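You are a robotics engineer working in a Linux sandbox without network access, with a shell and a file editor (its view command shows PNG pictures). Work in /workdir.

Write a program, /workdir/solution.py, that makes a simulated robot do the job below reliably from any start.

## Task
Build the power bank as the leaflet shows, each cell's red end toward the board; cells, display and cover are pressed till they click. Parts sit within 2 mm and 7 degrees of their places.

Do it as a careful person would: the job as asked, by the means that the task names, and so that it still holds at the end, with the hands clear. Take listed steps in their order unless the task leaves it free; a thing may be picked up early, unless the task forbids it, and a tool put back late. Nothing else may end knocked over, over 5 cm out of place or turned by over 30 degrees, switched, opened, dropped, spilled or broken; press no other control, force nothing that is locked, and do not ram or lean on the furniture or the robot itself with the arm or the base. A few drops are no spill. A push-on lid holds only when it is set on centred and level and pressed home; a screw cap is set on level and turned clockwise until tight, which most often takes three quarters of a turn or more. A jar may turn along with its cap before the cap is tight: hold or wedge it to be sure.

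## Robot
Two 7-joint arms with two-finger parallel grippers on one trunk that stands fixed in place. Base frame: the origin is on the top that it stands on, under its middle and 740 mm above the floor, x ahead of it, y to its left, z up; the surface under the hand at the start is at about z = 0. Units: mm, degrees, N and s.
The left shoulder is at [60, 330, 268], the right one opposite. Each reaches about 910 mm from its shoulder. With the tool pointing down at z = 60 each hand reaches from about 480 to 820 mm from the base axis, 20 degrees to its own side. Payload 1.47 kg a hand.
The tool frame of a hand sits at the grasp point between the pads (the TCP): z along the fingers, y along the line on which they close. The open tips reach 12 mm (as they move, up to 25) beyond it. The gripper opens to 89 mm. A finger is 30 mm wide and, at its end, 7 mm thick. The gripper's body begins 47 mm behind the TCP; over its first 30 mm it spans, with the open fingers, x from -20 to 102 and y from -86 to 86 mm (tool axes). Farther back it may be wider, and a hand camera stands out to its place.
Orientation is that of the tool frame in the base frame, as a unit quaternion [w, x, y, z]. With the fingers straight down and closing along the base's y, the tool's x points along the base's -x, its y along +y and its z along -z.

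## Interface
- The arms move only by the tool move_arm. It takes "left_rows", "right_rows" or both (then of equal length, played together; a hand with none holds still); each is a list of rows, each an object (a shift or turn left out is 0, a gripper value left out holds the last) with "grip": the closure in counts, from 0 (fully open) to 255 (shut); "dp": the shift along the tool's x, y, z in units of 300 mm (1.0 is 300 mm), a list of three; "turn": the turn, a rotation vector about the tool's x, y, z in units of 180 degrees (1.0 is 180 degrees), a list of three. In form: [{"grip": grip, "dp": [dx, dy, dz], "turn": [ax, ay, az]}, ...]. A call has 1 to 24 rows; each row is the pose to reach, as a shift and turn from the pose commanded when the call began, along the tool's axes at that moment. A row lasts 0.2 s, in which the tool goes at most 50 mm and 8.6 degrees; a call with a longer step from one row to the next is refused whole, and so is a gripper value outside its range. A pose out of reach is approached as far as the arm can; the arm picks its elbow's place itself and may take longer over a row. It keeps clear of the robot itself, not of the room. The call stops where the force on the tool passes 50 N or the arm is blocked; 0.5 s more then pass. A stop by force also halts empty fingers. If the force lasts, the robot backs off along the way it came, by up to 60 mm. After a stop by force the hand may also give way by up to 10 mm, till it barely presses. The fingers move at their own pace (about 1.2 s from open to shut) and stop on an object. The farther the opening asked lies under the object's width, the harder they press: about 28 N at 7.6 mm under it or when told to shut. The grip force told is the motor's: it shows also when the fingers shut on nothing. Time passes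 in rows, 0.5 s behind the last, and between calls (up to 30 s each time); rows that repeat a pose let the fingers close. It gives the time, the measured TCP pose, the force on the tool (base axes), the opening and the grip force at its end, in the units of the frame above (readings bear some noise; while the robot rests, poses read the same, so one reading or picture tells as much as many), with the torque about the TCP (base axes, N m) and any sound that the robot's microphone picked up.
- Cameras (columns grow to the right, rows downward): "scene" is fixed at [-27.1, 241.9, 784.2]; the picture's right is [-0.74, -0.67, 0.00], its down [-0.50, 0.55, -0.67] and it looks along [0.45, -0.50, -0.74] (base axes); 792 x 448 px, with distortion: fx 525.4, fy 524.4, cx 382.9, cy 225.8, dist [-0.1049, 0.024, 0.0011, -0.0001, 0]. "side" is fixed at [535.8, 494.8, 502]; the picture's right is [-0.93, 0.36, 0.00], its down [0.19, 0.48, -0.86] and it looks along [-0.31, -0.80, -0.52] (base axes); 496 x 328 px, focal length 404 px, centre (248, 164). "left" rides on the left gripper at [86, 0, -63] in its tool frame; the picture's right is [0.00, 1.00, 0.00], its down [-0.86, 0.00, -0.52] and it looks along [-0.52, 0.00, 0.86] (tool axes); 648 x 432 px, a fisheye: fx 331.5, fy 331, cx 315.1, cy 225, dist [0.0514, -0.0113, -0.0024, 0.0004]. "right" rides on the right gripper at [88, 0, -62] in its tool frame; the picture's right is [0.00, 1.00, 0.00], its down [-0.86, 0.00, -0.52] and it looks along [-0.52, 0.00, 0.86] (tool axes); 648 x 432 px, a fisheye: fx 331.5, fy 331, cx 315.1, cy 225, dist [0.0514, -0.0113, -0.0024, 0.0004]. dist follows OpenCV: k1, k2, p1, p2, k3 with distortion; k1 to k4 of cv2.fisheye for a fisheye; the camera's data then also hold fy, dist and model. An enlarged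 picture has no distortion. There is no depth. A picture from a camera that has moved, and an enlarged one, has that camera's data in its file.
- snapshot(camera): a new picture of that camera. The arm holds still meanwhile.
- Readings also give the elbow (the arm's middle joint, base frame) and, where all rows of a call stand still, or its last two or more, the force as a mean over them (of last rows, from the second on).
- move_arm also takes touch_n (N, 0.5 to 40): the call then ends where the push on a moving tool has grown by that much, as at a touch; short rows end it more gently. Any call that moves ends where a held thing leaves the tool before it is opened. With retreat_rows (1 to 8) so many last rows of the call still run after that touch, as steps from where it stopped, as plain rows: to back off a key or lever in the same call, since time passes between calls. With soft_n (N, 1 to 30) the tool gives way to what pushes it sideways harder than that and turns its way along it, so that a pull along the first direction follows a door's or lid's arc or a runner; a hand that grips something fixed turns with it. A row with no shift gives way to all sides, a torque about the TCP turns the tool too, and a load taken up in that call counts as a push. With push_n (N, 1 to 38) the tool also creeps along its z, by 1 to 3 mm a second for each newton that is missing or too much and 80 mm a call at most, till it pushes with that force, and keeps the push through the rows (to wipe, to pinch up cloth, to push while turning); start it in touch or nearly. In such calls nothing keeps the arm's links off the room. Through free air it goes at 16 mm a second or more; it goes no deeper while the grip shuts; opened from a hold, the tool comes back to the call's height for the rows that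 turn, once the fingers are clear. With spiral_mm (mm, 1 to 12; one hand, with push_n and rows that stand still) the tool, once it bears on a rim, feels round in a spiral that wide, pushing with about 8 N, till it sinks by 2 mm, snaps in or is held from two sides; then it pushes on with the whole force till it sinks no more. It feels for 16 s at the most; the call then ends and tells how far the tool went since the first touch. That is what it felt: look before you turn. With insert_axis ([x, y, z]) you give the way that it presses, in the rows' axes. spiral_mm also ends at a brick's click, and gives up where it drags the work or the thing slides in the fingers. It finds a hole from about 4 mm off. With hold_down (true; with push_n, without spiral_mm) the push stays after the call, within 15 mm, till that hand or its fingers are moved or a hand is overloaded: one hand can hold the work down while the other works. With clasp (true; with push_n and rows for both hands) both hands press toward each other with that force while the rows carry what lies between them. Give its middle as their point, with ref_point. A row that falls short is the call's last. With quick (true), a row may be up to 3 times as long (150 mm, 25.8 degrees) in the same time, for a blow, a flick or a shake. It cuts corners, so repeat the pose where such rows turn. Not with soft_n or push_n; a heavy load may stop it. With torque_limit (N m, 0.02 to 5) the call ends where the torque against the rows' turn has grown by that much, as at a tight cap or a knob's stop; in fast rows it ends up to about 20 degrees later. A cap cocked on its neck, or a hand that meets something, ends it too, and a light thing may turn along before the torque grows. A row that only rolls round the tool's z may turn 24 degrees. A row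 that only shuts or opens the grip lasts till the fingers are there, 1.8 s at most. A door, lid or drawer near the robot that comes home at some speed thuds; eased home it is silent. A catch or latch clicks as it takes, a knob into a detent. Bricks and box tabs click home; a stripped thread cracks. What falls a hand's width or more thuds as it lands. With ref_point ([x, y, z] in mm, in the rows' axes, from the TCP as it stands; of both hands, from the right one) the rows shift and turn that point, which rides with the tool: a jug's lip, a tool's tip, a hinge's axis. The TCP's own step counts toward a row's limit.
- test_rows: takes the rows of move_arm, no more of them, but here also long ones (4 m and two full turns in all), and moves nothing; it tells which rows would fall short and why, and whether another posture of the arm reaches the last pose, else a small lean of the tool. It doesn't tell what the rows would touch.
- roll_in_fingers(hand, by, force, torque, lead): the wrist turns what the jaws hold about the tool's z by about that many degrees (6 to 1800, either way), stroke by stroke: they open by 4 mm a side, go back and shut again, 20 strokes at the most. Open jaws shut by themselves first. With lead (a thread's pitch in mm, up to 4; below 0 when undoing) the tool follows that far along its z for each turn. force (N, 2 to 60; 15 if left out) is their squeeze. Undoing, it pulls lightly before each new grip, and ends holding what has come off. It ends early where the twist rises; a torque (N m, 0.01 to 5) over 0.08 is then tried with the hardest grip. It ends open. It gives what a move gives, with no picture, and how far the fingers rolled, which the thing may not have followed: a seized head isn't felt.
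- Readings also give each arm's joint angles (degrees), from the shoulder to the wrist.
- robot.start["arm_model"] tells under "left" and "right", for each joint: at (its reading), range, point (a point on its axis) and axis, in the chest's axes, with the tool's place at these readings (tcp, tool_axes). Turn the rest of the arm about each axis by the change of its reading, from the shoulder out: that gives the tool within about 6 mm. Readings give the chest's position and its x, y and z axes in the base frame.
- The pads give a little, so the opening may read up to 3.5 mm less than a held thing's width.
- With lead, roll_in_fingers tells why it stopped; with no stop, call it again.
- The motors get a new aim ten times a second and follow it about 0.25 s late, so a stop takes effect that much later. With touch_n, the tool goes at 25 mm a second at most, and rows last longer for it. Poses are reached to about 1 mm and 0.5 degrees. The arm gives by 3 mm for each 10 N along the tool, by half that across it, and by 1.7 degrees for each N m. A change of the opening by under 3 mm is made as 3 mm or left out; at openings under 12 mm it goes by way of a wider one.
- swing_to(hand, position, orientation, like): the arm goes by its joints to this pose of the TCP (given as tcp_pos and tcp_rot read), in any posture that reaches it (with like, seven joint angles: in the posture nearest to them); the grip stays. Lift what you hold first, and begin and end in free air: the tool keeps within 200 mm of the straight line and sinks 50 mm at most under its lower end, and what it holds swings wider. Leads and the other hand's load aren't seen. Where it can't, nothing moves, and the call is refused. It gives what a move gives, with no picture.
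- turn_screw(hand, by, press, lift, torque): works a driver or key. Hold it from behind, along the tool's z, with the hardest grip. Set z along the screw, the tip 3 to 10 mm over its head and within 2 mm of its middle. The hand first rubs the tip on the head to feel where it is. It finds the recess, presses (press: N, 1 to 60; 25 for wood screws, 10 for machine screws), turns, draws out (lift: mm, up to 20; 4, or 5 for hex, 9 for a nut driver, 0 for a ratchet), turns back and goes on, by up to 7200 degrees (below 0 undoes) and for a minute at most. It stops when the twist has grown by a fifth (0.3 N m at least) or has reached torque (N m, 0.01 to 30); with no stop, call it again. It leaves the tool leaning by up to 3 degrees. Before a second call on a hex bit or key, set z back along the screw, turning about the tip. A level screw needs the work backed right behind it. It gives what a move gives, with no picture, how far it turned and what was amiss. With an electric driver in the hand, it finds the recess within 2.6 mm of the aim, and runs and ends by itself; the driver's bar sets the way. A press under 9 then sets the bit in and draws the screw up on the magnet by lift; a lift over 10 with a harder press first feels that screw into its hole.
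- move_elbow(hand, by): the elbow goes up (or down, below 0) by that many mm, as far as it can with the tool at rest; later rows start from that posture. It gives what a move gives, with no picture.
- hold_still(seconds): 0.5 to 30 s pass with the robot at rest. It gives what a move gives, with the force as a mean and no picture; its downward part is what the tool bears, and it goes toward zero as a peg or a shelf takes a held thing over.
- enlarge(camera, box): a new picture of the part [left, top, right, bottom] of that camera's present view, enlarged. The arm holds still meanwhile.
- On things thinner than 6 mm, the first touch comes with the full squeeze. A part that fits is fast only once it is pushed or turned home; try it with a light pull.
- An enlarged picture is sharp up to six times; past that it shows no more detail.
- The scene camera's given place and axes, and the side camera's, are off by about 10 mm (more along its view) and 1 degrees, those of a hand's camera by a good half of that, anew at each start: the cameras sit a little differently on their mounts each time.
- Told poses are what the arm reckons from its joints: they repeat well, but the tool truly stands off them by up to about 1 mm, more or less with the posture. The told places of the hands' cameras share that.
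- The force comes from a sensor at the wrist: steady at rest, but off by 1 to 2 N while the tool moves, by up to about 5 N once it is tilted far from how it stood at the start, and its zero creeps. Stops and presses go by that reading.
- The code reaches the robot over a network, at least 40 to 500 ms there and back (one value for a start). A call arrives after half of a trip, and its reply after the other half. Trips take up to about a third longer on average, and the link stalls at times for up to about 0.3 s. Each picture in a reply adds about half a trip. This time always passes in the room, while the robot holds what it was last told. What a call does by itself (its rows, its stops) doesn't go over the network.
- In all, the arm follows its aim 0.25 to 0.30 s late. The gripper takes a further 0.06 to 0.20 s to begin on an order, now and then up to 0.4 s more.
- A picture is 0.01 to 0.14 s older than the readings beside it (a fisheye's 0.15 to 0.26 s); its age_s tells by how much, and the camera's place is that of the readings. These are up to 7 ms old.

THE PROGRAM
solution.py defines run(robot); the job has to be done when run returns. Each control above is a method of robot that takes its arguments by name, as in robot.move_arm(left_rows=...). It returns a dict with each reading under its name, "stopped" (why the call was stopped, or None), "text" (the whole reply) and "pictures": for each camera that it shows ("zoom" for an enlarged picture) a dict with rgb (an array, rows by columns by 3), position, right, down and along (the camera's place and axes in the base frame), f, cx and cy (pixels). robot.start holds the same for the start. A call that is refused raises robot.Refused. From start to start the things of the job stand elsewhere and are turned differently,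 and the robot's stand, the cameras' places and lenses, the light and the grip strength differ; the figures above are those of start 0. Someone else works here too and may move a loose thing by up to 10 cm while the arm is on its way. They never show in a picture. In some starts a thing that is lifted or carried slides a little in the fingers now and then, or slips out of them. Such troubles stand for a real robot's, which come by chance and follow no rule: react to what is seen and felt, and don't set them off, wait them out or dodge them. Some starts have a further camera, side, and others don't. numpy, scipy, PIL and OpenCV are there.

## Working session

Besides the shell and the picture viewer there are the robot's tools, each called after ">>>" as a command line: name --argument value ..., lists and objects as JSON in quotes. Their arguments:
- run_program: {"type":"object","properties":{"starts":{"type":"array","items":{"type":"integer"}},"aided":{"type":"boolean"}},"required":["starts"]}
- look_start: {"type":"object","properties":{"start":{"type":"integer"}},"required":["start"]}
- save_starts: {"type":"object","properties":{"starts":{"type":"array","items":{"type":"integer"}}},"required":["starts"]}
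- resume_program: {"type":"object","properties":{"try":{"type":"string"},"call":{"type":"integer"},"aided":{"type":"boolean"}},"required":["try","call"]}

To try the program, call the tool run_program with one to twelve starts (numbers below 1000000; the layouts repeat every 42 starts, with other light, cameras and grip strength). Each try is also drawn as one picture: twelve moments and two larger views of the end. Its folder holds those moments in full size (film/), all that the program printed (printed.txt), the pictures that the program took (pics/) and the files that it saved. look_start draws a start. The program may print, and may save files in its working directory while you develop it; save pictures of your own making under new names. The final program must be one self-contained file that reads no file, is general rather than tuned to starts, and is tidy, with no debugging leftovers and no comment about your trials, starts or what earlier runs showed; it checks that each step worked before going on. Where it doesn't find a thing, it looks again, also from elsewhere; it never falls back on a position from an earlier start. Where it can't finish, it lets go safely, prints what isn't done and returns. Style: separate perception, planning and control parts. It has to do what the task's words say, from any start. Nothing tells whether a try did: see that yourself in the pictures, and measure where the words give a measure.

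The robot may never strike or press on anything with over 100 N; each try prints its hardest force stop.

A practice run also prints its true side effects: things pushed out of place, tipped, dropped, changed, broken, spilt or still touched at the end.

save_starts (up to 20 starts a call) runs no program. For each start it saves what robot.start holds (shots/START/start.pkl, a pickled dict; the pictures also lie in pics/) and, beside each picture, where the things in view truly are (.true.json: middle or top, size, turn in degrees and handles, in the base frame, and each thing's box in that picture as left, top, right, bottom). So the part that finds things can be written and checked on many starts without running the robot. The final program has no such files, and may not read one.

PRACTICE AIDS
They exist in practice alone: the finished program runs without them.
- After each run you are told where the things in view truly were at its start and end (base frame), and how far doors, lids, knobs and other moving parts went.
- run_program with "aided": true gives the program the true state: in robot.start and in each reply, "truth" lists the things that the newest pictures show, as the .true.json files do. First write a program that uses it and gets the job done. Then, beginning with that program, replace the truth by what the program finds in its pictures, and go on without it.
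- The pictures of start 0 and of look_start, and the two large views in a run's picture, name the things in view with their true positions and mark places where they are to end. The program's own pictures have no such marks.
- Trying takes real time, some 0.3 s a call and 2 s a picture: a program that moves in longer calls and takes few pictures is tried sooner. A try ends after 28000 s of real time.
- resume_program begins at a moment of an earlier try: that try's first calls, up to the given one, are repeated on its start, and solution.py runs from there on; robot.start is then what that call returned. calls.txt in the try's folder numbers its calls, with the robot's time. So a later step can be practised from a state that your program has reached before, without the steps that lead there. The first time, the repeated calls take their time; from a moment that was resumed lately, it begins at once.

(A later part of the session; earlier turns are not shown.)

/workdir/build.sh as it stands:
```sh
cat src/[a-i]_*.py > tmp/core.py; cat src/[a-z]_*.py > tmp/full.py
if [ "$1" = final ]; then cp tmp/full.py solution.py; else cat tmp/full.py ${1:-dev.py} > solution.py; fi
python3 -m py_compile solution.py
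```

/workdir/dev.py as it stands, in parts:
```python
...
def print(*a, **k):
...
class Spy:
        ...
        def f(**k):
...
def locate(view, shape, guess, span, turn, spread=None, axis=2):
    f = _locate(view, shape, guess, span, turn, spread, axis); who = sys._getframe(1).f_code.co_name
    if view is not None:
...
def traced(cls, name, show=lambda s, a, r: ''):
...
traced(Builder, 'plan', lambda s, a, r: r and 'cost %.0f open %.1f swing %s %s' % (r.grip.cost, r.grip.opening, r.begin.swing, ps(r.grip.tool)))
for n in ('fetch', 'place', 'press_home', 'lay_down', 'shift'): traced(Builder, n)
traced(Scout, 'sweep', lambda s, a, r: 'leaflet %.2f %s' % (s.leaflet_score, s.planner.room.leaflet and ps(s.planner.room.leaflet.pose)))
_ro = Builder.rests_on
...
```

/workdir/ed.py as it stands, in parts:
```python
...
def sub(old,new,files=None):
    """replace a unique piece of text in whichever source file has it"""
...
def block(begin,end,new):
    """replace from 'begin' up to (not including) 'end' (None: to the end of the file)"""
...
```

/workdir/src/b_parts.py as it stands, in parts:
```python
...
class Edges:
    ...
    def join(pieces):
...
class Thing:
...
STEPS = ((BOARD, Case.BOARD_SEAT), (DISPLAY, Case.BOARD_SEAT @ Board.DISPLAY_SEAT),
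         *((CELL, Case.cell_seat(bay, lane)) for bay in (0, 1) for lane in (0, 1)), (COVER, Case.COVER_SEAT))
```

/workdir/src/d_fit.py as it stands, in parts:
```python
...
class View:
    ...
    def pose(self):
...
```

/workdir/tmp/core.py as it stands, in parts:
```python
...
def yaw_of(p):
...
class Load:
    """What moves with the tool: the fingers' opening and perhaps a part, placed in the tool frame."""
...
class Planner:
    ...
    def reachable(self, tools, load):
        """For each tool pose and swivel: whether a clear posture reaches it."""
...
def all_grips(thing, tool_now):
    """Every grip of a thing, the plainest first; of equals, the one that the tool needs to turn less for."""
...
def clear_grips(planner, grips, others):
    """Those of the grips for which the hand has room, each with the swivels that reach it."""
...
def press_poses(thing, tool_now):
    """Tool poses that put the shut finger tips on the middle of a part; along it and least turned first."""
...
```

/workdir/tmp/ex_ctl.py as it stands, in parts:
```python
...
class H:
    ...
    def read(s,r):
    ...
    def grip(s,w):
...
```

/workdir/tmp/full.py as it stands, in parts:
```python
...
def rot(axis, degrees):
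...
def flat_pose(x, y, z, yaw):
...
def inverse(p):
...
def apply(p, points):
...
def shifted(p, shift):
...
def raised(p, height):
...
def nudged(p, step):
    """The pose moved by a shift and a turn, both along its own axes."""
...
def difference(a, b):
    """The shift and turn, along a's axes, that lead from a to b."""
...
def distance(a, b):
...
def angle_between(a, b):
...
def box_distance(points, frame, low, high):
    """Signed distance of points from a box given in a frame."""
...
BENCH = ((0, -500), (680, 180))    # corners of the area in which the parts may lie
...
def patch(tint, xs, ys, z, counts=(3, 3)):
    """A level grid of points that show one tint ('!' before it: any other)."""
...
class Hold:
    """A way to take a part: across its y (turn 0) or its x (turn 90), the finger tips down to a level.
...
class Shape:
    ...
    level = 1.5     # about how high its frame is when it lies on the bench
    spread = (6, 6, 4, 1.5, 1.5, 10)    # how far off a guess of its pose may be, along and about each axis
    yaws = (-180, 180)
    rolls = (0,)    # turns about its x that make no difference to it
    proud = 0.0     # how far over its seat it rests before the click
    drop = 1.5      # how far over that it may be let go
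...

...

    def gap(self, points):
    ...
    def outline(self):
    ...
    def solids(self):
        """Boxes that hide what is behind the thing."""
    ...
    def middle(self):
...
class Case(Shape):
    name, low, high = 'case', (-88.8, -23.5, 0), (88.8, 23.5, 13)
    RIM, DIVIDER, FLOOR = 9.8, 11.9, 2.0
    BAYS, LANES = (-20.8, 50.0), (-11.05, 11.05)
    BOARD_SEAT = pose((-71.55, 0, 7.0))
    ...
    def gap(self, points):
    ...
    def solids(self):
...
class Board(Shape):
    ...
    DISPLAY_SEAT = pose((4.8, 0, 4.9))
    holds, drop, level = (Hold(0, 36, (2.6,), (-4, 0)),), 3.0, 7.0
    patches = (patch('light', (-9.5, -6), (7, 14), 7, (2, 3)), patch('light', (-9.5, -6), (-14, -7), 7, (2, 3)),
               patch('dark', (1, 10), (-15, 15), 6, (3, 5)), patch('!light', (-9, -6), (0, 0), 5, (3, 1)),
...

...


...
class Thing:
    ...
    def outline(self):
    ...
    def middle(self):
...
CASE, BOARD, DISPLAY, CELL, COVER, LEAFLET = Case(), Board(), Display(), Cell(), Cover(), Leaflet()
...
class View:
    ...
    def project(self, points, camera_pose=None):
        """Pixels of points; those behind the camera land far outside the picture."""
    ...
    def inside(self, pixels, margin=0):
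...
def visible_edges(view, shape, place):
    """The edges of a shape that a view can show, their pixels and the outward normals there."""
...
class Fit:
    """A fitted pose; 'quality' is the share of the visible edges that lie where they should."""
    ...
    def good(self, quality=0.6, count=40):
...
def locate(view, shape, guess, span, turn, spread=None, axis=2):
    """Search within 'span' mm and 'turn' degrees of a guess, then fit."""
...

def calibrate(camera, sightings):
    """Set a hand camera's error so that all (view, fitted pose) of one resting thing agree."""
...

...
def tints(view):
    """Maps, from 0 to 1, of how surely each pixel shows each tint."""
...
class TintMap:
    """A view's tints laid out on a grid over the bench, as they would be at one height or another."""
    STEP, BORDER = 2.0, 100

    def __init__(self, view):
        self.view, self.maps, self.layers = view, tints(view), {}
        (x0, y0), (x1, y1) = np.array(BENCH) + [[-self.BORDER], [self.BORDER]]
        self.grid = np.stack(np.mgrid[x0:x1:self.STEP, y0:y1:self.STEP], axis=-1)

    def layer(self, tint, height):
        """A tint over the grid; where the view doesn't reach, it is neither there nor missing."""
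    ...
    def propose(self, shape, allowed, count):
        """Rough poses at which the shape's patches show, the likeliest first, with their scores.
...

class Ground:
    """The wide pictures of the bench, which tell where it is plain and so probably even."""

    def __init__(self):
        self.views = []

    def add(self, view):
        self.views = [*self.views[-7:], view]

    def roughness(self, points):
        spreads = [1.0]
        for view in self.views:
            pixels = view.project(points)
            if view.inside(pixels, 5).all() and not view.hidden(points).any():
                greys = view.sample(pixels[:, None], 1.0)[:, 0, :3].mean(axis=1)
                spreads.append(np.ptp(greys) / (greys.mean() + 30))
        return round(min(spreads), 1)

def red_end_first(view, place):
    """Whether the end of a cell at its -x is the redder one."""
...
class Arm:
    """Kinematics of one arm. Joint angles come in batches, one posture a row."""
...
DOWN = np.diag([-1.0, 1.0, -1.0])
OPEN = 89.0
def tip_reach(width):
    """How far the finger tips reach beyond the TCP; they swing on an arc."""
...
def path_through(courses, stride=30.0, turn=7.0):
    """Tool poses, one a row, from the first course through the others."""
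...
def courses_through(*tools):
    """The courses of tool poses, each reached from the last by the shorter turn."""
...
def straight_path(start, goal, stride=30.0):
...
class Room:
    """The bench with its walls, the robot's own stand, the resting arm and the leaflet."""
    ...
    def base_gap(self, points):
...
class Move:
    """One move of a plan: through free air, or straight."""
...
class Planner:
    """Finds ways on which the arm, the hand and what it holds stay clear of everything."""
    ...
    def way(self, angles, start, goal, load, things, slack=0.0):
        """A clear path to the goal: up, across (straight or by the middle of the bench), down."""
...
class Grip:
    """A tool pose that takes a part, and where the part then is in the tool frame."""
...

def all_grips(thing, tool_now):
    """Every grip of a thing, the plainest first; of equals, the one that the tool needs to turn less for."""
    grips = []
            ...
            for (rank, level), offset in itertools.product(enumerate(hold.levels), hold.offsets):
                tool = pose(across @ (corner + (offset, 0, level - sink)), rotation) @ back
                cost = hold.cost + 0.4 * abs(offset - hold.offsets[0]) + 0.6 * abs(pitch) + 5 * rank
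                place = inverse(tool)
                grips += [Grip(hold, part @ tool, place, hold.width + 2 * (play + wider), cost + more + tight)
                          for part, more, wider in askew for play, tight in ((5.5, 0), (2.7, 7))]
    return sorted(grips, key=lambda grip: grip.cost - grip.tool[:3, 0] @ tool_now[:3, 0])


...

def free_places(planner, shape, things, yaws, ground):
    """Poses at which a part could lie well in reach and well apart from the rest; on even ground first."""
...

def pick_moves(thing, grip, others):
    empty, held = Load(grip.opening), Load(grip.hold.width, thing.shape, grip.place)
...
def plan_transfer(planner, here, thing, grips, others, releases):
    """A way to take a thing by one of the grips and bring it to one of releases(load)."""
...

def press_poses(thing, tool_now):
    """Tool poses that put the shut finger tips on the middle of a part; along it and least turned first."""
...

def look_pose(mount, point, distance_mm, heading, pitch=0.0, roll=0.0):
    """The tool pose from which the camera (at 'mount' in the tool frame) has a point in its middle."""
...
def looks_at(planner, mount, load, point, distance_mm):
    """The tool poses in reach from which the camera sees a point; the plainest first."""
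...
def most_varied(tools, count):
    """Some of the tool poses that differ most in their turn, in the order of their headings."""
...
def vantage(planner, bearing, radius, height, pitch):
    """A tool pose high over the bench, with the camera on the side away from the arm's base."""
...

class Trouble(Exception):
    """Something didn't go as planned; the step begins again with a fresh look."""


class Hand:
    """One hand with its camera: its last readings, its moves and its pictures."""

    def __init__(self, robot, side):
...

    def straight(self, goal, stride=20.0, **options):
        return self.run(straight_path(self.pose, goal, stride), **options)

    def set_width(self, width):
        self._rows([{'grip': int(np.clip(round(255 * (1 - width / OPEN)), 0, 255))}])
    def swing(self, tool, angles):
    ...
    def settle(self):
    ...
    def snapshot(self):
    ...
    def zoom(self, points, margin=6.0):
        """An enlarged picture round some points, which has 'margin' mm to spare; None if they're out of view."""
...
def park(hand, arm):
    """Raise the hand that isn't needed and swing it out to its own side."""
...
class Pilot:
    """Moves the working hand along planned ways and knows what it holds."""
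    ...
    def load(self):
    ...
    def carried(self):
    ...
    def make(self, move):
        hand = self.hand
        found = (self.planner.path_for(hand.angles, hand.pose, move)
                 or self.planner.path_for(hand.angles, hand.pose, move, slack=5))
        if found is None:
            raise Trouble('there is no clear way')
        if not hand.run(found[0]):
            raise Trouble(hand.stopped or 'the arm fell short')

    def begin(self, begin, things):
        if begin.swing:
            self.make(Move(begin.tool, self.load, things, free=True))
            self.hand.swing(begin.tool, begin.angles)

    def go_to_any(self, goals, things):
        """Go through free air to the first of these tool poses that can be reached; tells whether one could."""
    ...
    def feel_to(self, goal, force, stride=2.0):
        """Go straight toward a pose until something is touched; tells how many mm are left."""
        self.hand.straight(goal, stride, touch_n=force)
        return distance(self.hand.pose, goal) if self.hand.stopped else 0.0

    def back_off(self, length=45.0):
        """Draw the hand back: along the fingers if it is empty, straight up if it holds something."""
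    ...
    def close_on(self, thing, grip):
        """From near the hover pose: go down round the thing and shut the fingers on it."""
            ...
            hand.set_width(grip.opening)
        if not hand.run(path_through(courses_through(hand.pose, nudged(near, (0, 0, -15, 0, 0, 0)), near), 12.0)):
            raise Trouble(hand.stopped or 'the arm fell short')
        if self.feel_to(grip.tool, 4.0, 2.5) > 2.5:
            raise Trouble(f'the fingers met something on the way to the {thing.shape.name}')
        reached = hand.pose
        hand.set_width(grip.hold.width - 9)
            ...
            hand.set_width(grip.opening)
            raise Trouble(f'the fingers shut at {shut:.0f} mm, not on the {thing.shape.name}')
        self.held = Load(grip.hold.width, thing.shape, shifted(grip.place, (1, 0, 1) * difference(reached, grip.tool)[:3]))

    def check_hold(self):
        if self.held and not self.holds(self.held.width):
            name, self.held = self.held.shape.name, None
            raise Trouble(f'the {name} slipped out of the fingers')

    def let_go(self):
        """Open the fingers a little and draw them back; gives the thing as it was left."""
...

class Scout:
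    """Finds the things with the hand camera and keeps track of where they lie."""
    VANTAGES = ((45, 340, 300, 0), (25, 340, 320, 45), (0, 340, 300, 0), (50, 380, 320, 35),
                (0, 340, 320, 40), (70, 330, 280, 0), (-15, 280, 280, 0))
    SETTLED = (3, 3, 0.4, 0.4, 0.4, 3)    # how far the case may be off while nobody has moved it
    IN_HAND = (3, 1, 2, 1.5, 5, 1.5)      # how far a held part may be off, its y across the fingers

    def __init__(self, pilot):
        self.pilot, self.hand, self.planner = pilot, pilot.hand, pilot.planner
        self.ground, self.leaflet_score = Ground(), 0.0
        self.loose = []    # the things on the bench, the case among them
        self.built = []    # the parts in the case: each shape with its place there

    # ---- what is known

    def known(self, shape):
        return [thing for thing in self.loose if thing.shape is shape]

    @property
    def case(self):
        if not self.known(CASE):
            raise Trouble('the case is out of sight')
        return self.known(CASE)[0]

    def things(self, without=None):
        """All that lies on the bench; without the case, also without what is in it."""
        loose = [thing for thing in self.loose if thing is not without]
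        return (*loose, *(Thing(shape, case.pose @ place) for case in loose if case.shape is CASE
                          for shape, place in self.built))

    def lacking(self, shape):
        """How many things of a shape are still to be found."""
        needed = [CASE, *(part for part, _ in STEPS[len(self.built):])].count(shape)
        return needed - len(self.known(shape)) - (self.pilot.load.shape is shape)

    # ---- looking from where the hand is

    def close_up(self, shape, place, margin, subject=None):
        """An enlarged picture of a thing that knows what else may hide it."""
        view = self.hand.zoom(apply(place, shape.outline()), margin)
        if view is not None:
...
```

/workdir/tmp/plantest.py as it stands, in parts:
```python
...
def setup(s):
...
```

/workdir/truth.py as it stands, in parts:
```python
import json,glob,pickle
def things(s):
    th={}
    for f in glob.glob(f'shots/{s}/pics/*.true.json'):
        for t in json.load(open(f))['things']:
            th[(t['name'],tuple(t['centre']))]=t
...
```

```bash
cd /workdir && cat > tmp/w4.py <<'E'
from plantest import *
for s in range(32):
    d,P,T=setup(s); c=T['case'][0]; out=[]
    t=time.time()
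    for shape,seat in STEPS:
        part=Thing(shape,c.pose@seat)
        g=next(clear_grips(P,[g for g in all_grips(part,P.hub) if g.cost<=30],()),None)
        pr=P.reachable(np.array(press_poses(part,P.hub)),Load(0)).any(axis=1).sum()
        out.append('%s/%d'%('--' if g is None else '%.0f'%g[0].cost,pr))
    print(s,c.pose[:2,3].round(),'%.0f'%yaw_of(c.pose),' '.join(out),'%.1fs'%(time.time()-t))
E
OMP_NUM_THREADS=1 timeout 550 python3 tmp/w4.py
```

```text
0 [ 273. -187.] 33 6/0 6/0 0/12 0/12 0/12 0/12 0/12 1.5s
1 [268. -78.] -24 0/12 0/12 0/12 0/12 0/12 0/12 0/12 1.5s
2 [ 321. -113.] 161 0/12 0/12 0/12 0/12 0/12 0/12 0/12 1.5s
3 [ 362. -138.] -90 0/12 0/12 0/12 0/12 0/12 0/12 0/12 1.2s
4 [ 313. -127.] -94 0/12 0/12 0/12 0/12 0/12 0/12 0/12 1.5s
5 [ 436. -197.] -19 0/12 0/12 0/12 0/12 0/12 0/12 0/12 1.2s
6 [ 268. -147.] 1 0/12 0/12 0/12 0/12 0/12 0/12 0/12 1.4s
7 [ 325. -150.] -89 0/12 0/12 0/12 0/12 0/12 0/12 0/12 1.4s
8 [ 277. -181.] 62 6/0 6/0 0/12 0/12 0/12 0/12 0/12 1.5s
9 [ 262. -138.] -90 0/12 0/12 0/12 0/12 0/12 0/12 0/12 1.4s
10 [259. -81.] 165 0/12 0/12 0/12 0/12 0/12 0/12 0/12 1.4s
11 [ 350. -191.] 92 0/12 0/12 0/12 0/12 0/12 0/12 0/12 1.1s
12 [ 380. -136.] -92 0/12 0/12 0/12 0/12 0/12 0/12 0/11 1.4s
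13 [ 366. -131.] -89 0/12 0/12 0/11 0/12 0/12 0/12 0/12 1.5s
14 [220. -90.] 67 0/12 0/12 0/12 0/12 0/12 0/12 0/12 1.5s
15 [ 362. -138.] -90 0/12 0/12 0/12 0/12 0/12 0/12 0/12 1.2s
16 [155. -72.] -15 18/0 18/0 0/8 6/4 0/12 0/12 0/10 0.8s
17 [ 325. -134.] 81 0/12 0/12 0/12 0/12 0/12 0/12 0/12 1.1s
18 [ 362. -138.] -90 0/12 0/12 0/12 0/12 0/12 0/12 0/12 1.1s
19 [ 269. -127.] -88 0/12 0/12 0/12 0/12 0/12 0/12 0/12 1.5s
20 [ 297. -104.] 176 0/12 0/12 0/12 0/12 0/12 0/12 0/12 1.4s
21 [ 262. -209.] 173 0/12 0/12 0/12 0/12 3/0 6/0 0/12 1.4s
22 [268. -67.] 171 0/12 0/12 0/12 0/12 0/12 0/12 0/12 1.4s
23 [ 362. -138.] -90 0/12 0/12 0/12 0/12 0/12 0/12 0/12 1.1s
24 [ 314. -132.] -87 0/12 0/12 0/12 0/12 0/12 0/12 0/12 1.1s
25 [277. -71.] 156 0/12 0/12 0/12 0/12 0/12 0/12 0/12 1.2s
26 [ 362. -138.] -90 0/12 0/12 0/12 0/12 0/12 0/12 0/12 1.2s
27 [ 346. -135.] -92 0/12 0/12 0/12 0/12 0/12 0/12 0/12 1.2s
28 [ 336. -114.] -99 0/12 0/12 0/12 0/12 0/12 0/12 0/12 1.4s
29 [ 203. -129.] -45 0/10 0/10 0/12 0/12 0/12 0/12 0/12 1.1s
30 [294. -51.] -10 0/12 0/12 0/12 0/12 0/12 0/12 0/12 1.2s
31 [ 254. -119.] 149 0/12 0/12 0/12 0/12 0/12 0/12 0/12 1.4s
```

```bash
cd /workdir && cat > tmp/e2.py <<'E'
from ed import *
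# ---- shapes
sub('''    spread = (6, 6, 4, 1.5, 1.5, 10)    # how far off a guess of its pose may be, along and about each axis
''','''    spread = (6, 6, 4, 1.5, 1.5, 10)    # how far off a guess of its pose may be, along and about each axis
    settled = (6, 6, 4, 0.01, 0.01, 10)    # the same if it lies flat
    twin = None     # a pose, in its own frame, in which it looks much the same
''')
sub('''    RIM, DIVIDER, FLOOR = 9.8, 11.9, 2.0
''','''    settled = (3, 3, 0.4, 0.2, 0.2, 3)
    RIM, DIVIDER, FLOOR = 9.8, 11.9, 2.0
''')
sub('''    holds, drop, level = (Hold(0, 36, (2.6,), (-4, 0)),), 3.0, 7.0
''','''    holds, drop, level = (Hold(0, 36, (2.6,), (-4, 0)),), 4.0, 7.0
    twin, play = flat_pose(-15.7, 0, 0, 180), (1.5, 1.5, 2.4, 5, 5, 5)
''')
# ---- fitting
sub('''def calibrate(camera, sightings):''','''def best_fit(view, shape, guess, span, turn):
    """The plainest fit that explains the picture: flat and near the guess, else tilted, farther off, turned round."""
    flat = flat_pose(*guess[:3, 3], yaw_of(guess))
    trials = [(flat, span, turn, shape.settled), (guess, span, turn), (flat, 12, 15, shape.settled), (guess, 12, 15)]
    if shape.twin is not None:
        trials += [(flat @ shape.twin, 8, 12, shape.settled), (flat @ shape.twin, 8, 12)]
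    best = Fit(guess, -1.0, 0)
    for trial in trials:
        fit = locate(view, shape, *trial)
        if fit.quality > best.quality + 0.05 and fit.count > best.count / 2:
            best = fit
        if best.good(0.82):
            break
    return best


def calibrate(camera, sightings):''')
block("class Ground:","def red_end_first",'''class Ground:
    """Where the wide pictures have shown the bare bench, and where the dark mat."""

    def __init__(self):
        self.plain = np.zeros((2, *TintMap.GRID.shape[:2]), bool)

    def add(self, tint_map):
        self.plain |= [tint_map.layer('light', 0) > 0.7, tint_map.layer('dark', 0) > 0.45]

    def evenness(self, points):
        """The share of these points that lie on one of the two."""
        cells = np.round((points[:, :2] - TintMap.GRID[0, 0]) / TintMap.STEP).astype(int)
        return self.plain[:, cells[:, 0], cells[:, 1]].mean(axis=1).max() if len(points) else 1.0


''')
sub('''    STEP, BORDER = 2.0, 100

    def __init__(self, view):
        self.view, self.maps, self.layers = view, tints(view), {}
        (x0, y0), (x1, y1) = np.array(BENCH) + [[-self.BORDER], [self.BORDER]]
        self.grid = np.stack(np.mgrid[x0:x1:self.STEP, y0:y1:self.STEP], axis=-1)
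''','''    STEP = 2.0
    GRID = np.stack(np.mgrid[BENCH[0][0] - 100:BENCH[1][0] + 100:STEP, BENCH[0][1] - 100:BENCH[1][1] + 100:STEP], -1)

    def __init__(self, view):
        self.view, self.maps, self.layers = view, tints(view), {}
''')
s=open('src/e_find.py').read().replace('self.grid','self.GRID'); open('src/e_find.py','w').write(s)
# ---- planning
block("def free_places(","def pick_moves",'''def free_places(planner, thing, others, ground):
    """Poses at which a thing could lie well in reach and well apart from the others; on even ground first."""
    shape, spots = thing.shape, np.mgrid[160:460:20, -330:30:20].reshape(2, -1).T
    radii = np.linalg.norm(spots - planner.arm.shoulder[:2], axis=1)
    footprint = patch('', (shape.low[0] - 4, shape.high[0] + 4), (shape.low[1] - 12, shape.high[1] + 12), 0, (13, 5))[1]
    found = []
    for (x, y), turn in itertools.product(spots[(radii > 280) & (radii < 440)], (0, 30, -30, 60, -60, 90, -90, 180)):
        place = flat_pose(x, y, 1.5 - shape.low[2], yaw_of(thing.pose) + turn)
        points = apply(place, footprint)
        if all(other.gap(points).min() > 12 for other in others) and planner.room.gap(points).min() > 70:
            evenness = ground.evenness(points[thing.gap(points) > 10])
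            found.append((distance(place, thing.pose) + 0.3 * abs(turn) - 3000 * min(evenness, 0.97), place))
    return [place for _, place in sorted(found, key=lambda entry: entry[0])]


''')
block("def press_poses(","def look_pose",'''def press_poses(thing, tool_now, lean):
    """Tool poses that put the shut finger tips on the middle of a part; along it and least turned first.

    A leaning hand presses with the lower corner of its tips."""
    top = thing.pose @ pose((0, 0, thing.shape.high[2]))
    tools = [top @ pose(rotation=rot('z', turn) @ rot('y', pitch) @ DOWN) @ pose((15 * np.sign(pitch), 0, -tip_reach(0)))
             for turn in range(0, 360, 30) for pitch in {lean, -lean}]
    return sorted(tools, key=lambda tool: -tool[:3, 0] @ tool_now[:3, 0] - 9 * abs(tool[:3, 0] @ top[:3, 0]))


def workable(planner, place, lean):
    """Whether the hand can bring every part to a case at this pose and press it, leaning no more than so."""
    for shape, seat in STEPS:
        part = Thing(shape, place @ seat)
        grips = [grip for grip in all_grips(part, planner.hub, 0.6 * lean + 1)]
        if (next(clear_grips(planner, grips, ()), None) is None
                or not planner.reachable(np.array(press_poses(part, planner.hub, lean)), Load(0)).any()):
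            return False
    return True


''')
sub("        grips = [grip for grip in all_grips(part, planner.hub, 0.6 * lean + 1)]\n","        grips = all_grips(part, planner.hub, 0.6 * lean + 1)\n")
sub('''def all_grips(thing, tool_now):
    """Every grip of a thing, the plainest first; of equals, the one that the tool needs to turn less for."""''','''def all_grips(thing, tool_now, limit):
    """The grips of a thing up to a cost, the plainest first; of equals, the one that the tool turns less for."""''')
sub('''                tool = pose(across @ (corner + (offset, 0, level - sink)), rotation) @ back
                cost = hold.cost + 0.4 * abs(offset - hold.offsets[0]) + 0.6 * abs(pitch) + 5 * rank
                place = inverse(tool)
                grips += [Grip(hold, part @ tool, place, hold.width + 2 * (play + wider), cost + more + tight)
                          for part, more, wider in askew for play, tight in ((5.5, 0), (2.7, 7))]
''','''                tool = pose(across @ (corner + (offset, 0, level - sink)), rotation) @ back
                cost = hold.cost + 0.4 * abs(offset - hold.offsets[0]) + 0.6 * abs(pitch) + 5 * rank
                place = inverse(tool)
                grips += [Grip(hold, part @ tool, place, hold.width + 2 * (play + wider), cost + more + tight)
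                          for part, more, wider in askew for play, tight in ((5.5, 0), (2.7, 7))
                          if cost + more + tight <= limit]
''')
# ---- control
sub('''class Trouble(Exception):
    """Something didn't go as planned; the step begins again with a fresh look."""
''','''class Trouble(Exception):
    """Something didn't go as planned; the step begins again with a fresh look, at the thing if one is named."""

    def __init__(self, message, thing=None, weight=1):
        super().__init__(message)
        self.thing, self.weight = thing, weight
''')
sub('''        if not hand.run(found[0]):
            raise Trouble(hand.stopped or 'the arm fell short')

    def begin(self, begin, things):
        if begin.swing:
            self.make(Move(begin.tool, self.load, things, free=True))
            self.hand.swing(begin.tool, begin.angles)
''','''        self.follow(found[0])

    def follow(self, path):
        arrived = self.hand.run(path)
        self.check_hold()
        if not arrived:
            raise Trouble(self.hand.stopped or 'the arm fell short')

    def slide(self, goal, stride):
        self.follow(straight_path(self.hand.pose, goal, stride))

    def begin(self, begin, things):
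        if begin.swing:
            self.make(Move(begin.tool, self.load, things, free=True))
            self.hand.swing(begin.tool, begin.angles)
            self.check_hold()
''')
sub('''        self.hand.straight(goal, stride, touch_n=force)
        return distance''','''        self.hand.run(straight_path(self.hand.pose, goal, stride), touch_n=force)
        self.check_hold()
        return distance''')
sub('''        hand = self.hand
        goal = raised(hand.pose, length) if self.held else nudged(hand.pose, (0, 0, -length, 0, 0, 0))
        hand.straight(goal, 12.0)
''','''        tool = self.hand.pose
        self.slide(raised(tool, length) if self.held else nudged(tool, (0, 0, -length, 0, 0, 0)), 12.0)
''')
sub('''    def straight(self, goal, stride=20.0, **options):
        return self.run(straight_path(self.pose, goal, stride), **options)

''','')
sub('''        if not hand.run(path_through(courses_through(hand.pose, nudged(near, (0, 0, -15, 0, 0, 0)), near), 12.0)):
            raise Trouble(hand.stopped or 'the arm fell short')
        if self.feel_to(grip.tool, 4.0, 2.5) > 2.5:
            raise Trouble(f'the fingers met something on the way to the {thing.shape.name}')
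''','''        self.follow(path_through(courses_through(hand.pose, nudged(near, (0, 0, -15, 0, 0, 0)), near), 12.0))
        if self.feel_to(grip.tool, 4.0, 2.5) > 2.5:
            raise Trouble(f'the fingers met something on the way to the {thing.shape.name}', thing)
''')
sub('''not on the {thing.shape.name}')
        self.held = Load(grip.hold.width, thing.shape, shifted(grip.place, (1, 0, 1) * difference(reached, grip.tool)[:3]))
''','''not on the {thing.shape.name}', thing)
        short = difference(reached, grip.tool)[:3] * (1, 0, 1)
        self.held = Load(grip.hold.width, thing.shape, shifted(grip.place, short))
''')
sub('''            name, self.held = self.held.shape.name, None
            raise Trouble(f'the {name} slipped out of the fingers')
''','''            lost, self.held = self.carried, None
            raise Trouble(f'the {lost.shape.name} slipped out of the fingers', lost)
''')
block("class Scout:",None,'''class Scout:
    """Finds the things with the hand camera and keeps track of where they lie."""
    SHAPES = (CASE, COVER, CELL, BOARD, DISPLAY)
    SMALL = (BOARD, DISPLAY)
    VANTAGES = ((45, 340, 300, 0), (25, 340, 320, 45), (0, 340, 300, 0), (50, 380, 320, 35),
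                (0, 340, 320, 40), (70, 330, 280, 0), (-15, 280, 280, 0))
    IN_HAND = (3, 1, 2, 1.5, 5, 1.5)    # how far a held part may be off, its y across the fingers

    def __init__(self, pilot):
        self.pilot, self.hand, self.planner = pilot, pilot.hand, pilot.planner
        self.ground, self.leaflet_score = Ground(), 0.0
        self.loose = []      # the things on the bench, the case among them
        self.built = []      # the parts in the case: each shape with its place there
        self.reviews = []    # the tool poses from which troubles were looked into

    # ---- what is known

    def known(self, shape):
        return [thing for thing in self.loose if thing.shape is shape]

    @property
    def case(self):
        if not self.known(CASE):
            raise Trouble('the case is out of sight')
        return self.known(CASE)[0]

    def things(self, without=None):
        """All that lies on the bench; without the case, also without what is in it."""
        loose = [thing for thing in self.loose if thing is not without]
        return (*loose, *(Thing(shape, case.pose @ place) for case in loose if case.shape is CASE
                          for shape, place in self.built))

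    def lacking(self, shape):
        """How many things of a shape are still to be found."""
        needed = [CASE, *(part for part, _ in STEPS[len(self.built):])].count(shape)
        return max(0, needed - len(self.known(shape)) - (self.pilot.load.shape is shape))

    # ---- looking from where the hand is

    def close_up(self, shape, place, margin, subject=None):
        """An enlarged picture of a thing that knows what else may hide it."""
        view = self.hand.zoom(apply(place, shape.outline()), margin)
        if view is not None:
            others = [thing for thing in self.things() if thing is not subject]
            if shape is CASE and not self.known(CASE):
                others += [Thing(part, place @ seat) for part, seat in self.built]
            if self.pilot.held not in (None, subject):
                others.append(self.pilot.carried)
            view.blockers += [(thing.pose, *box) for thing in others for box in thing.shape.solids()]
        return view

    def refit(self, thing):
        """Measure a thing anew. Gives None if too little of it is in view; forgets it if it is gone."""
        view = self.close_up(thing.shape, thing.pose, 14, thing)
        if view is None or len(visible_edges(view, thing.shape, thing.pose)[0]) < 50:
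            return None
        fit = best_fit(view, thing.shape, thing.pose, 3, 3)
        if fit.good():
            thing.pose = fit.pose
        else:
            self.loose.remove(thing)
        return fit.good()

    def confirm(self, thing, unseen_too=False):
        """Measure a thing anew and make sure that it is still about where it was."""
        there = self.refit(thing)
        if not (unseen_too if there is None else there):
            raise Trouble(f'the {thing.shape.name} is not seen where it was', thing)

    def refit_held(self):
        """Measure how the held part sits in the fingers; tells whether that could be made out."""
        self.hand.settle()
        self.pilot.check_hold()
        held, guess = self.pilot.held, self.pilot.carried.pose
        view = self.close_up(held.shape, guess, 10, held)
        axis = int(abs(held.place[1, 1]) > 0.7)
        spread = np.array(self.IN_HAND)[[0, 1, 2, 3, 4, 5] if axis else [1, 0, 2, 4, 3, 5]]
        spread[3] = min(spread[3], held.shape.spread[3])
        fit = locate(view, held.shape, guess, 2, 3, spread, axis)
        if not fit.good(0.7):
            fit = max(fit, locate(view, held.shape, guess, 10, 20, spread, axis),
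                      key=lambda f: f.quality - 0.1 * (f is not fit))
        if fit.good(0.5):
            held.place = inverse(self.hand.pose) @ fit.pose
        return fit.good(0.5)

    def vacant(self, points, shape, anywhere):
        """Which points may belong to a thing not yet found; 'anywhere' lets it lie on other things."""
        room = self.planner.room
        things = [thing for thing in self.things() if thing.shape is shape or not anywhere]
        gaps = [thing.gap(np.c_[points[:, :2], np.full(len(points), thing.middle[2])]) for thing in things]
        if room.leaflet:
            gaps.append(room.leaflet.gap(points) + 8)
        bench = box_distance(points, np.eye(4), (*BENCH[0], -99), (*BENCH[1], 99))
        return np.min([10 - bench, room.base_gap(points) + 5, *gaps], axis=0) > 2

    def scan(self, tint_map, shapes, anywhere):
        """Seek the lacking things in a view by their colours, and check each find in a close-up."""
        for shape in filter(self.lacking, shapes):
            def allowed(points):
                return self.vacant(points, shape, anywhere)

            for guess, _ in tint_map.propose(shape, allowed, self.lacking(shape) + 2):
                if self.lacking(shape) and allowed(guess[None, :3, 3])[0]:
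                    close = self.close_up(shape, guess, 18)
                    fit = best_fit(close, shape, guess, 8, 12 * 30 / max(30, shape.high[0]))
                    if fit.good() and (shape is not CELL or red_end_first(close, fit.pose)):
                        self.loose.append(Thing(shape, fit.pose))

    def sweep(self, shapes, anywhere=False, spots=()):
        """Seek the lacking things from where the hand is; the small ones also round some spots and each other."""
        view = self.hand.snapshot()
        tint_map = TintMap(view)
        self.ground.add(tint_map)
        self.scan(tint_map, shapes, anywhere)
        if self.leaflet_score < 0.5:
            for place, score in tint_map.propose(LEAFLET, lambda points: points[:, 0] > 400, 1):
                if score > max(self.leaflet_score, 0.28):
                    self.planner.room.leaflet, self.leaflet_score = Thing(LEAFLET, place), score
        small = [shape for shape in shapes if shape in self.SMALL]
        for spot in [*spots, *(thing.middle for thing in self.loose if thing.shape in self.SMALL)]:
            if any(map(self.lacking, small)) and view.inside(view.project(spot), 30):
                self.scan(TintMap(self.hand.zoom([spot], 105)), small, anywhere)

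    # ---- looking from elsewhere

    def find(self, shapes, leaflet_score=0.0):
        """Go from vantage to vantage until all things of these shapes are found; gives the new finds."""
        before = list(self.loose)
        tiles = [(x, y, 5) for x in range(90, 600, 160) for y in range(-400, 180, 160)]
        for thorough, spot in itertools.product((False, True), self.VANTAGES):
            if not any(map(self.lacking, shapes)) and (thorough or self.leaflet_score >= leaflet_score):
                break
            if self.pilot.go_to_any([vantage(self.planner, *spot)], self.things()):
                self.sweep(shapes, thorough, tiles * thorough)
        missing = [shape.name for shape in shapes if self.lacking(shape)]
        if missing:
            raise Trouble('not found: ' + ', '.join(missing), weight=5)
        return [thing for thing in self.loose if thing not in before]

    def review(self, point):
        """Look at what lies round a point, from a side not yet tried, and seek there what is lacking."""
        if not self.pilot.held:
            self.hand.set_width(OPEN)
        point = np.r_[point[:2], 10]
        tools = [tool for tool in looks_at(self.planner, self.hand.mount, self.pilot.load, point, 190)
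                 if all(distance(tool, old) > 30 or angle_between(tool, old) > 20 for old in self.reviews)]
        if self.pilot.go_to_any(sorted(tools[:9], key=lambda tool: angle_between(tool, self.hand.pose)),
                                self.things()):
            self.reviews.append(self.hand.pose)
            if any(map(self.lacking, self.SHAPES)):
                self.sweep(self.SHAPES, True, [point])
            if False in [self.refit(thing) for thing in list(self.loose) if thing.gap(point) < 50]:
                self.sweep(self.SHAPES, True, [point])

    def calibrate(self):
        """Learn how the camera sits on the hand, from views of the case from many sides."""
        case, sightings = self.case, []
        for tool in most_varied(looks_at(self.planner, self.hand.mount, self.pilot.load, case.middle, 195), 8):
            if self.pilot.go_to_any([tool], self.things()):
                view = self.close_up(CASE, case.pose, 20, case)
                fit = locate(view, CASE, case.pose, 16, 4, (9, 9, 9, 3, 3, 9))
                if fit.good():
                    sightings.append((view, fit.pose))
        if len(sightings) >= 5:
            case.pose, residual = calibrate(self.hand.camera, sightings)
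            if residual < 2.5:
                self.ground, self.leaflet_score, self.loose = Ground(), 0.0, [case]
                return
        self.hand.camera.error[:] = 0
        self.loose.clear()
        raise Trouble('the views of the case disagree', weight=3)


class Builder:
    """Takes the leaflet's steps. Each pass does what the known state asks for, so troubles only cost a pass."""
    PLAIN_GRIP = 22.0    # a part that has no grip this plain is first laid somewhere else
    PATIENCE = 14        # troubles that one step may meet
    CARRY = 22.0         # how far over its place a part is lifted or brought
    LEANS = (0, 10, 20, 30)

    def __init__(self, robot):
        self.hand, self.spare = Hand(robot, 'right'), Hand(robot, 'left')
        arm, self.spare_arm = Arm(robot.start, 'right'), Arm(robot.start, 'left')
        self.planner = Planner(arm, Room(arm.shoulder, self.spare_arm.shoulder))
        self.pilot = Pilot(self.hand, self.planner)
        self.scout = Scout(self.pilot)
        self.calibrated, self.checked_case = False, None
        self.failed_grips, self.clicks, self.silent_presses = [], 0, 0

    def build(self):
        """Tells whether all steps were done."""
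        park(self.spare, self.spare_arm)
        scout, troubles, last = self.scout, 0, None
        while len(scout.built) < len(STEPS) and troubles <= self.PATIENCE:
            try:
                if last is not None:
                    self.recover(last)
                    last = None
                if self.advance(*self.step):
                    troubles, self.failed_grips, scout.reviews = 0, [], []
            except Trouble as trouble:
                troubles, last = troubles + trouble.weight, trouble
                print(f'{self.step[0].name}: {trouble}')
        return len(scout.built) == len(STEPS)

    @property
    def step(self):
        """The next part's shape and its seat in the case; the display's seat follows the board."""
        shape, seat = STEPS[len(self.scout.built)]
        if shape is DISPLAY:
            board = self.scout.built[0][1]
            seat = flat_pose(*board[:2, 3], Case.BOARD_SEAT[2, 3], yaw_of(board)) @ Board.DISPLAY_SEAT
        return shape, seat

    def advance(self, shape, seat):
        """Do the next thing toward a step; tells whether the step is done."""
        scout = self.scout
        if not self.calibrated:
            scout.find([CASE])
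            scout.calibrate()
            self.calibrated = True
            scout.find(scout.SHAPES, 0.45)
        for thing in scout.find([CASE] if self.pilot.held else scout.SHAPES):
            scout.review(thing.middle)
        if self.pilot.held:
            if self.pilot.held.shape is shape:
                self.place(shape, seat)
            else:
                self.put_aside()
            return False
        for part in scout.known(shape):
            if self.rests_on(part, seat) and self.silent_presses < 2:
                self.press_home(part, seat)
                return True
        self.make_case_workable()
        self.fetch(shape, seat)
        return False

    def recover(self, trouble):
        """Come clear of whatever the hand is near, and look into the trouble."""
        point = trouble.thing.middle if trouble.thing else self.hand.pose[:3, 3]
        near = self.hand.pose[2, 3] < 120
        if self.hand.pose[2, 3] < 65:
            self.pilot.back_off(self.CARRY if self.pilot.held else 35)
        if self.calibrated and (trouble.thing or near):
            self.scout.review(point)

    def finish(self):
        """Lay down what is still held and take the hand away."""
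        try:
            if self.pilot.held:
                self.put_aside()
            self.pilot.go_to_any([raised(self.planner.hub, 100), self.planner.hub], self.scout.things())
        except Trouble as trouble:
            print(trouble)

    # ---- taking

    def plan(self, thing, releases, limit):
        grips = [grip for grip in all_grips(thing, self.hand.pose, limit) if not any(
            distance(grip.tool, tool) < 5 and angle_between(grip.tool, tool) < 5 for tool in self.failed_grips)]
        return plan_transfer(self.planner, self.pilot.here, thing, grips, self.scout.things(thing), releases)

    def take(self, thing, releases, limit=np.inf):
        """Take a thing by a grip that suits one of releases(load); tells whether there was such a grip."""
        pilot, scout, hand = self.pilot, self.scout, self.hand
        plan = self.plan(thing, releases, limit)
        for _ in range(4):
            if plan is None:
                return False
            pilot.begin(plan.begin, scout.things())
            hand.set_width(plan.grip.opening)
            pilot.make(Move(plan.grip.hover, pilot.load, scout.things(), free=True))
            scout.confirm(thing)
            for other in list(scout.loose):
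                if other is not thing and other.gap(apply(plan.grip.tool, (0, 0, 20))) < plan.grip.opening / 2 + 25:
                    scout.confirm(other, unseen_too=True)
            plan = self.plan(thing, releases, limit)
            if plan and not plan.begin.swing and distance(plan.grip.hover, hand.pose) < 25 \\
                    and angle_between(plan.grip.hover, hand.pose) < 25:
                break
        else:
            raise Trouble(f'no grip of the {thing.shape.name} bears a closer look', thing)
        self.failed_grips.append(plan.grip.tool)
        pilot.close_on(thing, plan.grip)
        self.failed_grips.pop()
        scout.loose.remove(thing)
        pilot.back_off(self.CARRY)
        return True

    def fetch(self, shape, seat):
        """Take a part for its seat, first of all one that lies on the case; an awkward one is laid in the open."""
        case = self.scout.case
        parts = sorted(self.scout.known(shape), key=lambda part: distance(part.pose, case.pose @ seat))
        parts = [part for part in parts if lies_on(part, case)] or parts
        self.clicks, self.silent_presses = self.hand.clicks, 0
        for limit in (self.PLAIN_GRIP, np.inf):
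            for part in parts:
                if self.take(part, lambda load: self.seat_releases(load, seat, part), limit):
                    return
            for part in parts:
                if self.shift(part, self.spare_places(part)):
                    return
        self.failed_grips.clear()
        raise Trouble(f'there is no way to take the {shape.name}', parts[0] if parts else None, 3)

    # ---- laying things elsewhere

    def spare_places(self, thing):
        return free_places(self.planner, thing, self.scout.things(thing), self.scout.ground)

    def shift(self, thing, places):
        """Lay a thing at one of the places; tells whether there was a way to take it."""
        if not self.take(thing, lambda load: [place @ inverse(load.place) for place in places]):
            return False
        self.lay_down(places)
        return True

    def put_aside(self):
        self.lay_down(self.spare_places(self.pilot.carried))

    def lay_down(self, places):
        pilot, scout = self.pilot, self.scout
        scout.refit_held()
        if not pilot.go_to_any([raised(place @ inverse(pilot.held.place), 30) for place in places[:24]],
                               scout.things()):
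            raise Trouble(f'there is no place for the {pilot.held.shape.name}')
        pilot.feel_to(raised(self.hand.pose, -34), 4.0)
        scout.loose.append(pilot.let_go())
        scout.confirm(scout.loose[-1])

    def make_case_workable(self):
        """Lay the case elsewhere if the hand has no room to work at it."""
        case = self.scout.case
        if self.checked_case is None or distance(self.checked_case, case.pose) > 10:
            if not any(workable(self.planner, case.pose, lean) for lean in (0, self.LEANS[-1])):
                places = (place for place in self.spare_places(case)[:60] if workable(self.planner, place, 0))
                self.shift(case, list(itertools.islice(places, 6)))
            self.checked_case = self.scout.case.pose

    # ---- building in

    def seat_releases(self, load, seat, part=None):
        return seat_releases(self.planner, load, self.scout.case.pose @ seat, self.scout.things(part))

    def place(self, shape, seat):
        """Bring the held part over its seat, line it up by sight, lower it and let go."""
        pilot, scout = self.pilot, self.scout
        # The cover would hide the case, so it stops beside it for the look.
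        steps = [aside * scout.case.pose[:3, 1] + (0, 0, self.CARRY) for aside in ((72, -72) if shape is COVER else (0,))]
        if not pilot.go_to_any([shifted(tool, step) for tool in self.seat_releases(pilot.held, seat) for step in steps],
                               scout.things()):
            self.begin_anew(f'there is no way to the seat of the {shape.name}')
        self.look_at_held()
        scout.confirm(scout.case)
        for _ in range(3):
            pilot.make(Move(raised(self.release(seat), 8), pilot.held, scout.things(), free=shape is COVER))
            self.look_at_held()
            if shape is not COVER:
                scout.confirm(scout.case)
            release = self.release(seat)
            pilot.slide(raised(release, 4), 3.0)
            if pilot.feel_to(raised(release, -0.3), 4.0, 1.5) < 2.8:
                break
        else:
            self.begin_anew(f'the {shape.name} does not go down into its seat')
        part = pilot.let_go()
        part.pose = scout.case.pose @ raised(seat, shape.proud)
        scout.loose.append(part)
        scout.confirm(part)
        if shape is not COVER:
            scout.confirm(scout.case)
        if not self.rests_on(part, seat):
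            raise Trouble(f'the {shape.name} lies askew', part)

    def begin_anew(self, reason):
        """Lay the held part aside, so that it can be taken in a better way."""
        self.put_aside()
        raise Trouble(reason, self.scout.case)

    def look_at_held(self):
        if not self.scout.refit_held():
            self.begin_anew(f'the {self.pilot.held.shape.name} does not sit in the fingers as it should')

    def release(self, seat):
        releases = self.seat_releases(self.pilot.held, seat)
        if not releases:
            self.begin_anew('the fingers have no room at the seat')
        return min(releases, key=lambda tool: angle_between(tool, self.hand.pose))

    def rests_on(self, part, seat):
        off = difference(self.scout.case.pose @ seat, part.pose)
        off[2] -= np.clip(off[2], 0, part.shape.proud)
        return np.all(np.abs(off) <= part.shape.play)

    def press_home(self, part, seat):
        """Press a resting part with the shut finger tips until it clicks, and count it as built in."""
        scout, shape = self.scout, part.shape
        found_home = self.silent_presses and difference(scout.case.pose @ seat, part.pose)[2] < shape.proud / 3
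        if shape.presses and not found_home:
            self.press(Thing(shape, scout.case.pose @ raised(seat, shape.proud)))
            if self.hand.clicks == self.clicks:
                self.silent_presses += 1
                raise Trouble(f'the {shape.name} did not click', part)
        self.clicks, self.silent_presses = self.hand.clicks, 0
        scout.loose.remove(part)
        scout.built.append((shape, inverse(scout.case.pose) @ part.pose if shape is BOARD else seat))

    def press(self, part):
        """Press straight down on a part, harder each time, until there is a click."""
        pilot, hand, shape = self.pilot, self.hand, part.shape
        hand.set_width(0)
        if not any(pilot.go_to_any([raised(tool, 12) for tool in press_poses(part, hand.pose, lean)],
                                   self.scout.things()) for lean in self.LEANS):
            raise Trouble(f'there is no way to press the {shape.name}', part, 3)
        touching = raised(hand.pose, -12)
        for force in shape.presses:
            pilot.slide(raised(touching, 3), 5.0)
            pilot.feel_to(raised(touching, -3 - shape.proud - 0.35 * force), force, 1.5)
            if hand.clicks > self.clicks:
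                break
        pilot.slide(raised(touching, 35), 10.0)


def run(robot):
    builder = Builder(robot)
    try:
        done = builder.build()
    finally:
        builder.finish()
    left = [shape.name for shape, _ in STEPS[len(builder.scout.built):]]
    print('The power bank is built.' if done else 'Not built in: ' + ', '.join(left))
''')
sub('''def pick_moves(''','''def lies_on(part, case):
    """Whether some of a part is over the case."""
    points = apply(inverse(case.pose), np.r_[part.outline(), [part.middle]])
    return bool(np.any(np.all(np.abs(points[:, :2]) < np.array(case.shape.high[:2]) - 2, axis=1)))


def pick_moves(''')
sub("who = sys._getframe(1).f_code.co_name","who = sys._getframe(1).f_code.co_name; who = sys._getframe(2).f_code.co_name if who == 'best_fit' else who")
sub("for n in ('fetch', 'place', 'press_home', 'lay_down', 'shift'): traced(Builder, n)","for n in ('fetch', 'place', 'press_home', 'lay_down', 'shift'): traced(Builder, n)\ntraced(Scout, 'review')")
E
PYTHONPATH=. python3 tmp/e2.py && sh build.sh && python3 -m pyflakes tmp/full.py; awk 'length>120{print FILENAME": "FNR}' src/*.py; grep -n "\.straight(" src/*.py; cat tmp/findtest.py | head -40
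```

```text
src/b_parts.py: 247
src/e_find.py: 103
src/i_hand.py: 177
src/i_hand.py:150:        self.hand.straight(goal, stride, touch_n=force)
src/i_hand.py:157:        hand.straight(goal, 12.0)
src/j_task.py:354:            hand.straight(raised(release, 4), 3.0)
src/j_task.py:392:                hand.straight(nudged(above, (0, 0, 9, 0, 0, 0)), 5.0)
src/j_task.py:396:            hand.straight(nudged(above, (0, 0, -30, 0, 0, 0)), 10.0)
import sys; sys.path.insert(0,'.'); sys.path.insert(0,'tmp')
from plantest import *
import pickle,glob
np.set_printoptions(precision=1,suppress=True,linewidth=200)
class FH(Hand):
    def __init__(s): s.camera=Camera()
def views(s,run='018'):
    h=FH(); V=[]
    for p,tp_,w in pickle.load(open(f'runs/{run}_start{s}/survey.pkl','rb')):
        h.pose,h.width=tp_,w; V.append(h._view(p))
    h.camera.white=bench_colour(V[0]); return V
if __name__=='__main__':
  for s in map(int,sys.argv[1:]):
    d,P,T=setup(s); V=[v for v in views(s) if v.model]
    print('== start',s,[bench_colour(v).round() for v in V])
    V=[Plan(v) for v in V]
    for sh in (Leaflet(),Case(),Cover(),Board(),Display(),Cell()):
        o=[]; t0=time.time()
        for v in V:
            al=(lambda p:np.ones(len(p),bool)) if sh.name=='leaflet' else (lambda p:p[:,0]<P.room.leaflet.pose[0,3]+96)and(lambda p:(P.room.gap(p)>-8)&(P.room.base_gap(p)>-5))
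            C=v.propose(sh,al,6 if sh.name=='cell' else 4); r=[]
            for p,sc in C:
                t=min(T[sh.name],key=lambda t:distance(t.pose,p)); dd=np.linalg.norm((t.pose-p)[:2,3]); a=wrap(yaw_of(p)-yaw_of(t.pose))
                r.append('%.2f(%.0f,%.0f)'%(sc,dd,a) if dd<25 and abs(a)<25 else 'x%.2f'%sc)
            o.append(' '.join(r))
        print('%-8s %.1fs'%(sh.name,time.time()-t0),' | '.join(o),flush=True)Traceback (most recent call last):
  File "/workdir/tmp/e2.py", line 17, in <module>
    sub('''def calibrate(camera, sightings):''','''def best_fit(view, shape, guess, span, turn):
    ~~~^^^^^^^^^^^^^^^^^^^^^^^^^^^^^^^^^^^^^^^^^^^^^^^^^^^^^^^^^^^^^^^^^^^^^^^^^^^^^^^^^^^^^^^^^
        """The plainest fit that explains the picture: flat and near the guess, else tilted, farther off, turned round."""
        ^^^^^^^^^^^^^^^^^^^^^^^^^^^^^^^^^^^^^^^^^^^^^^^^^^^^^^^^^^^^^^^^^^^^^^^^^^^^^^^^^^^^^^^^^^^^^^^^^^^^^^^^^^^^^^^^^^
    ...<13 lines>...
    
    
    def calibrate(camera, sightings):''')
    ^^^^^^^^^^^^^^^^^^^^^^^^^^^^^^^^^^^^^
  File "/workdir/ed.py", line 6, in sub
    assert len(hits)==1 and hits[0][1].count(old)==1,('no unique match',[(f,s.count(old)) for f,s in hits],old[:80])
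           ^^^^^^^^^^^^^^^^^^^^^^^^^^^^^^^^^^^^^^^^^
AssertionError: ('no unique match', [('/workdir/src/d_fit.py', 1), ('/workdir/dev.py', 1)], 'def calibrate(camera, sightings):')
```

```bash
cd /workdir && python3 - <<'E'
s=open('tmp/e2.py').read()
a=s.index("# ---- shapes"); b=s.index("# ---- fitting")
s=s[:a]+s[b:]
s=s.replace("""def calibrate(camera, sightings):''')
block("class Ground:\"""","""def calibrate(camera, sightings):''',['src/d_fit.py'])
block("class Ground:\"""")
open('tmp/e2.py','w').write(s)
E
PYTHONPATH=. python3 tmp/e2.py && sh build.sh && python3 -m pyflakes tmp/full.py; awk 'length>120{print FILENAME": "FNR}' src/*.py; grep -n "\.straight(" src/*.py
```

```text
src/b_parts.py: 247
src/e_find.py: 98
src/h_grips.py: 137
src/j_task.py: 355
python3.13: No module named pyflakes
```

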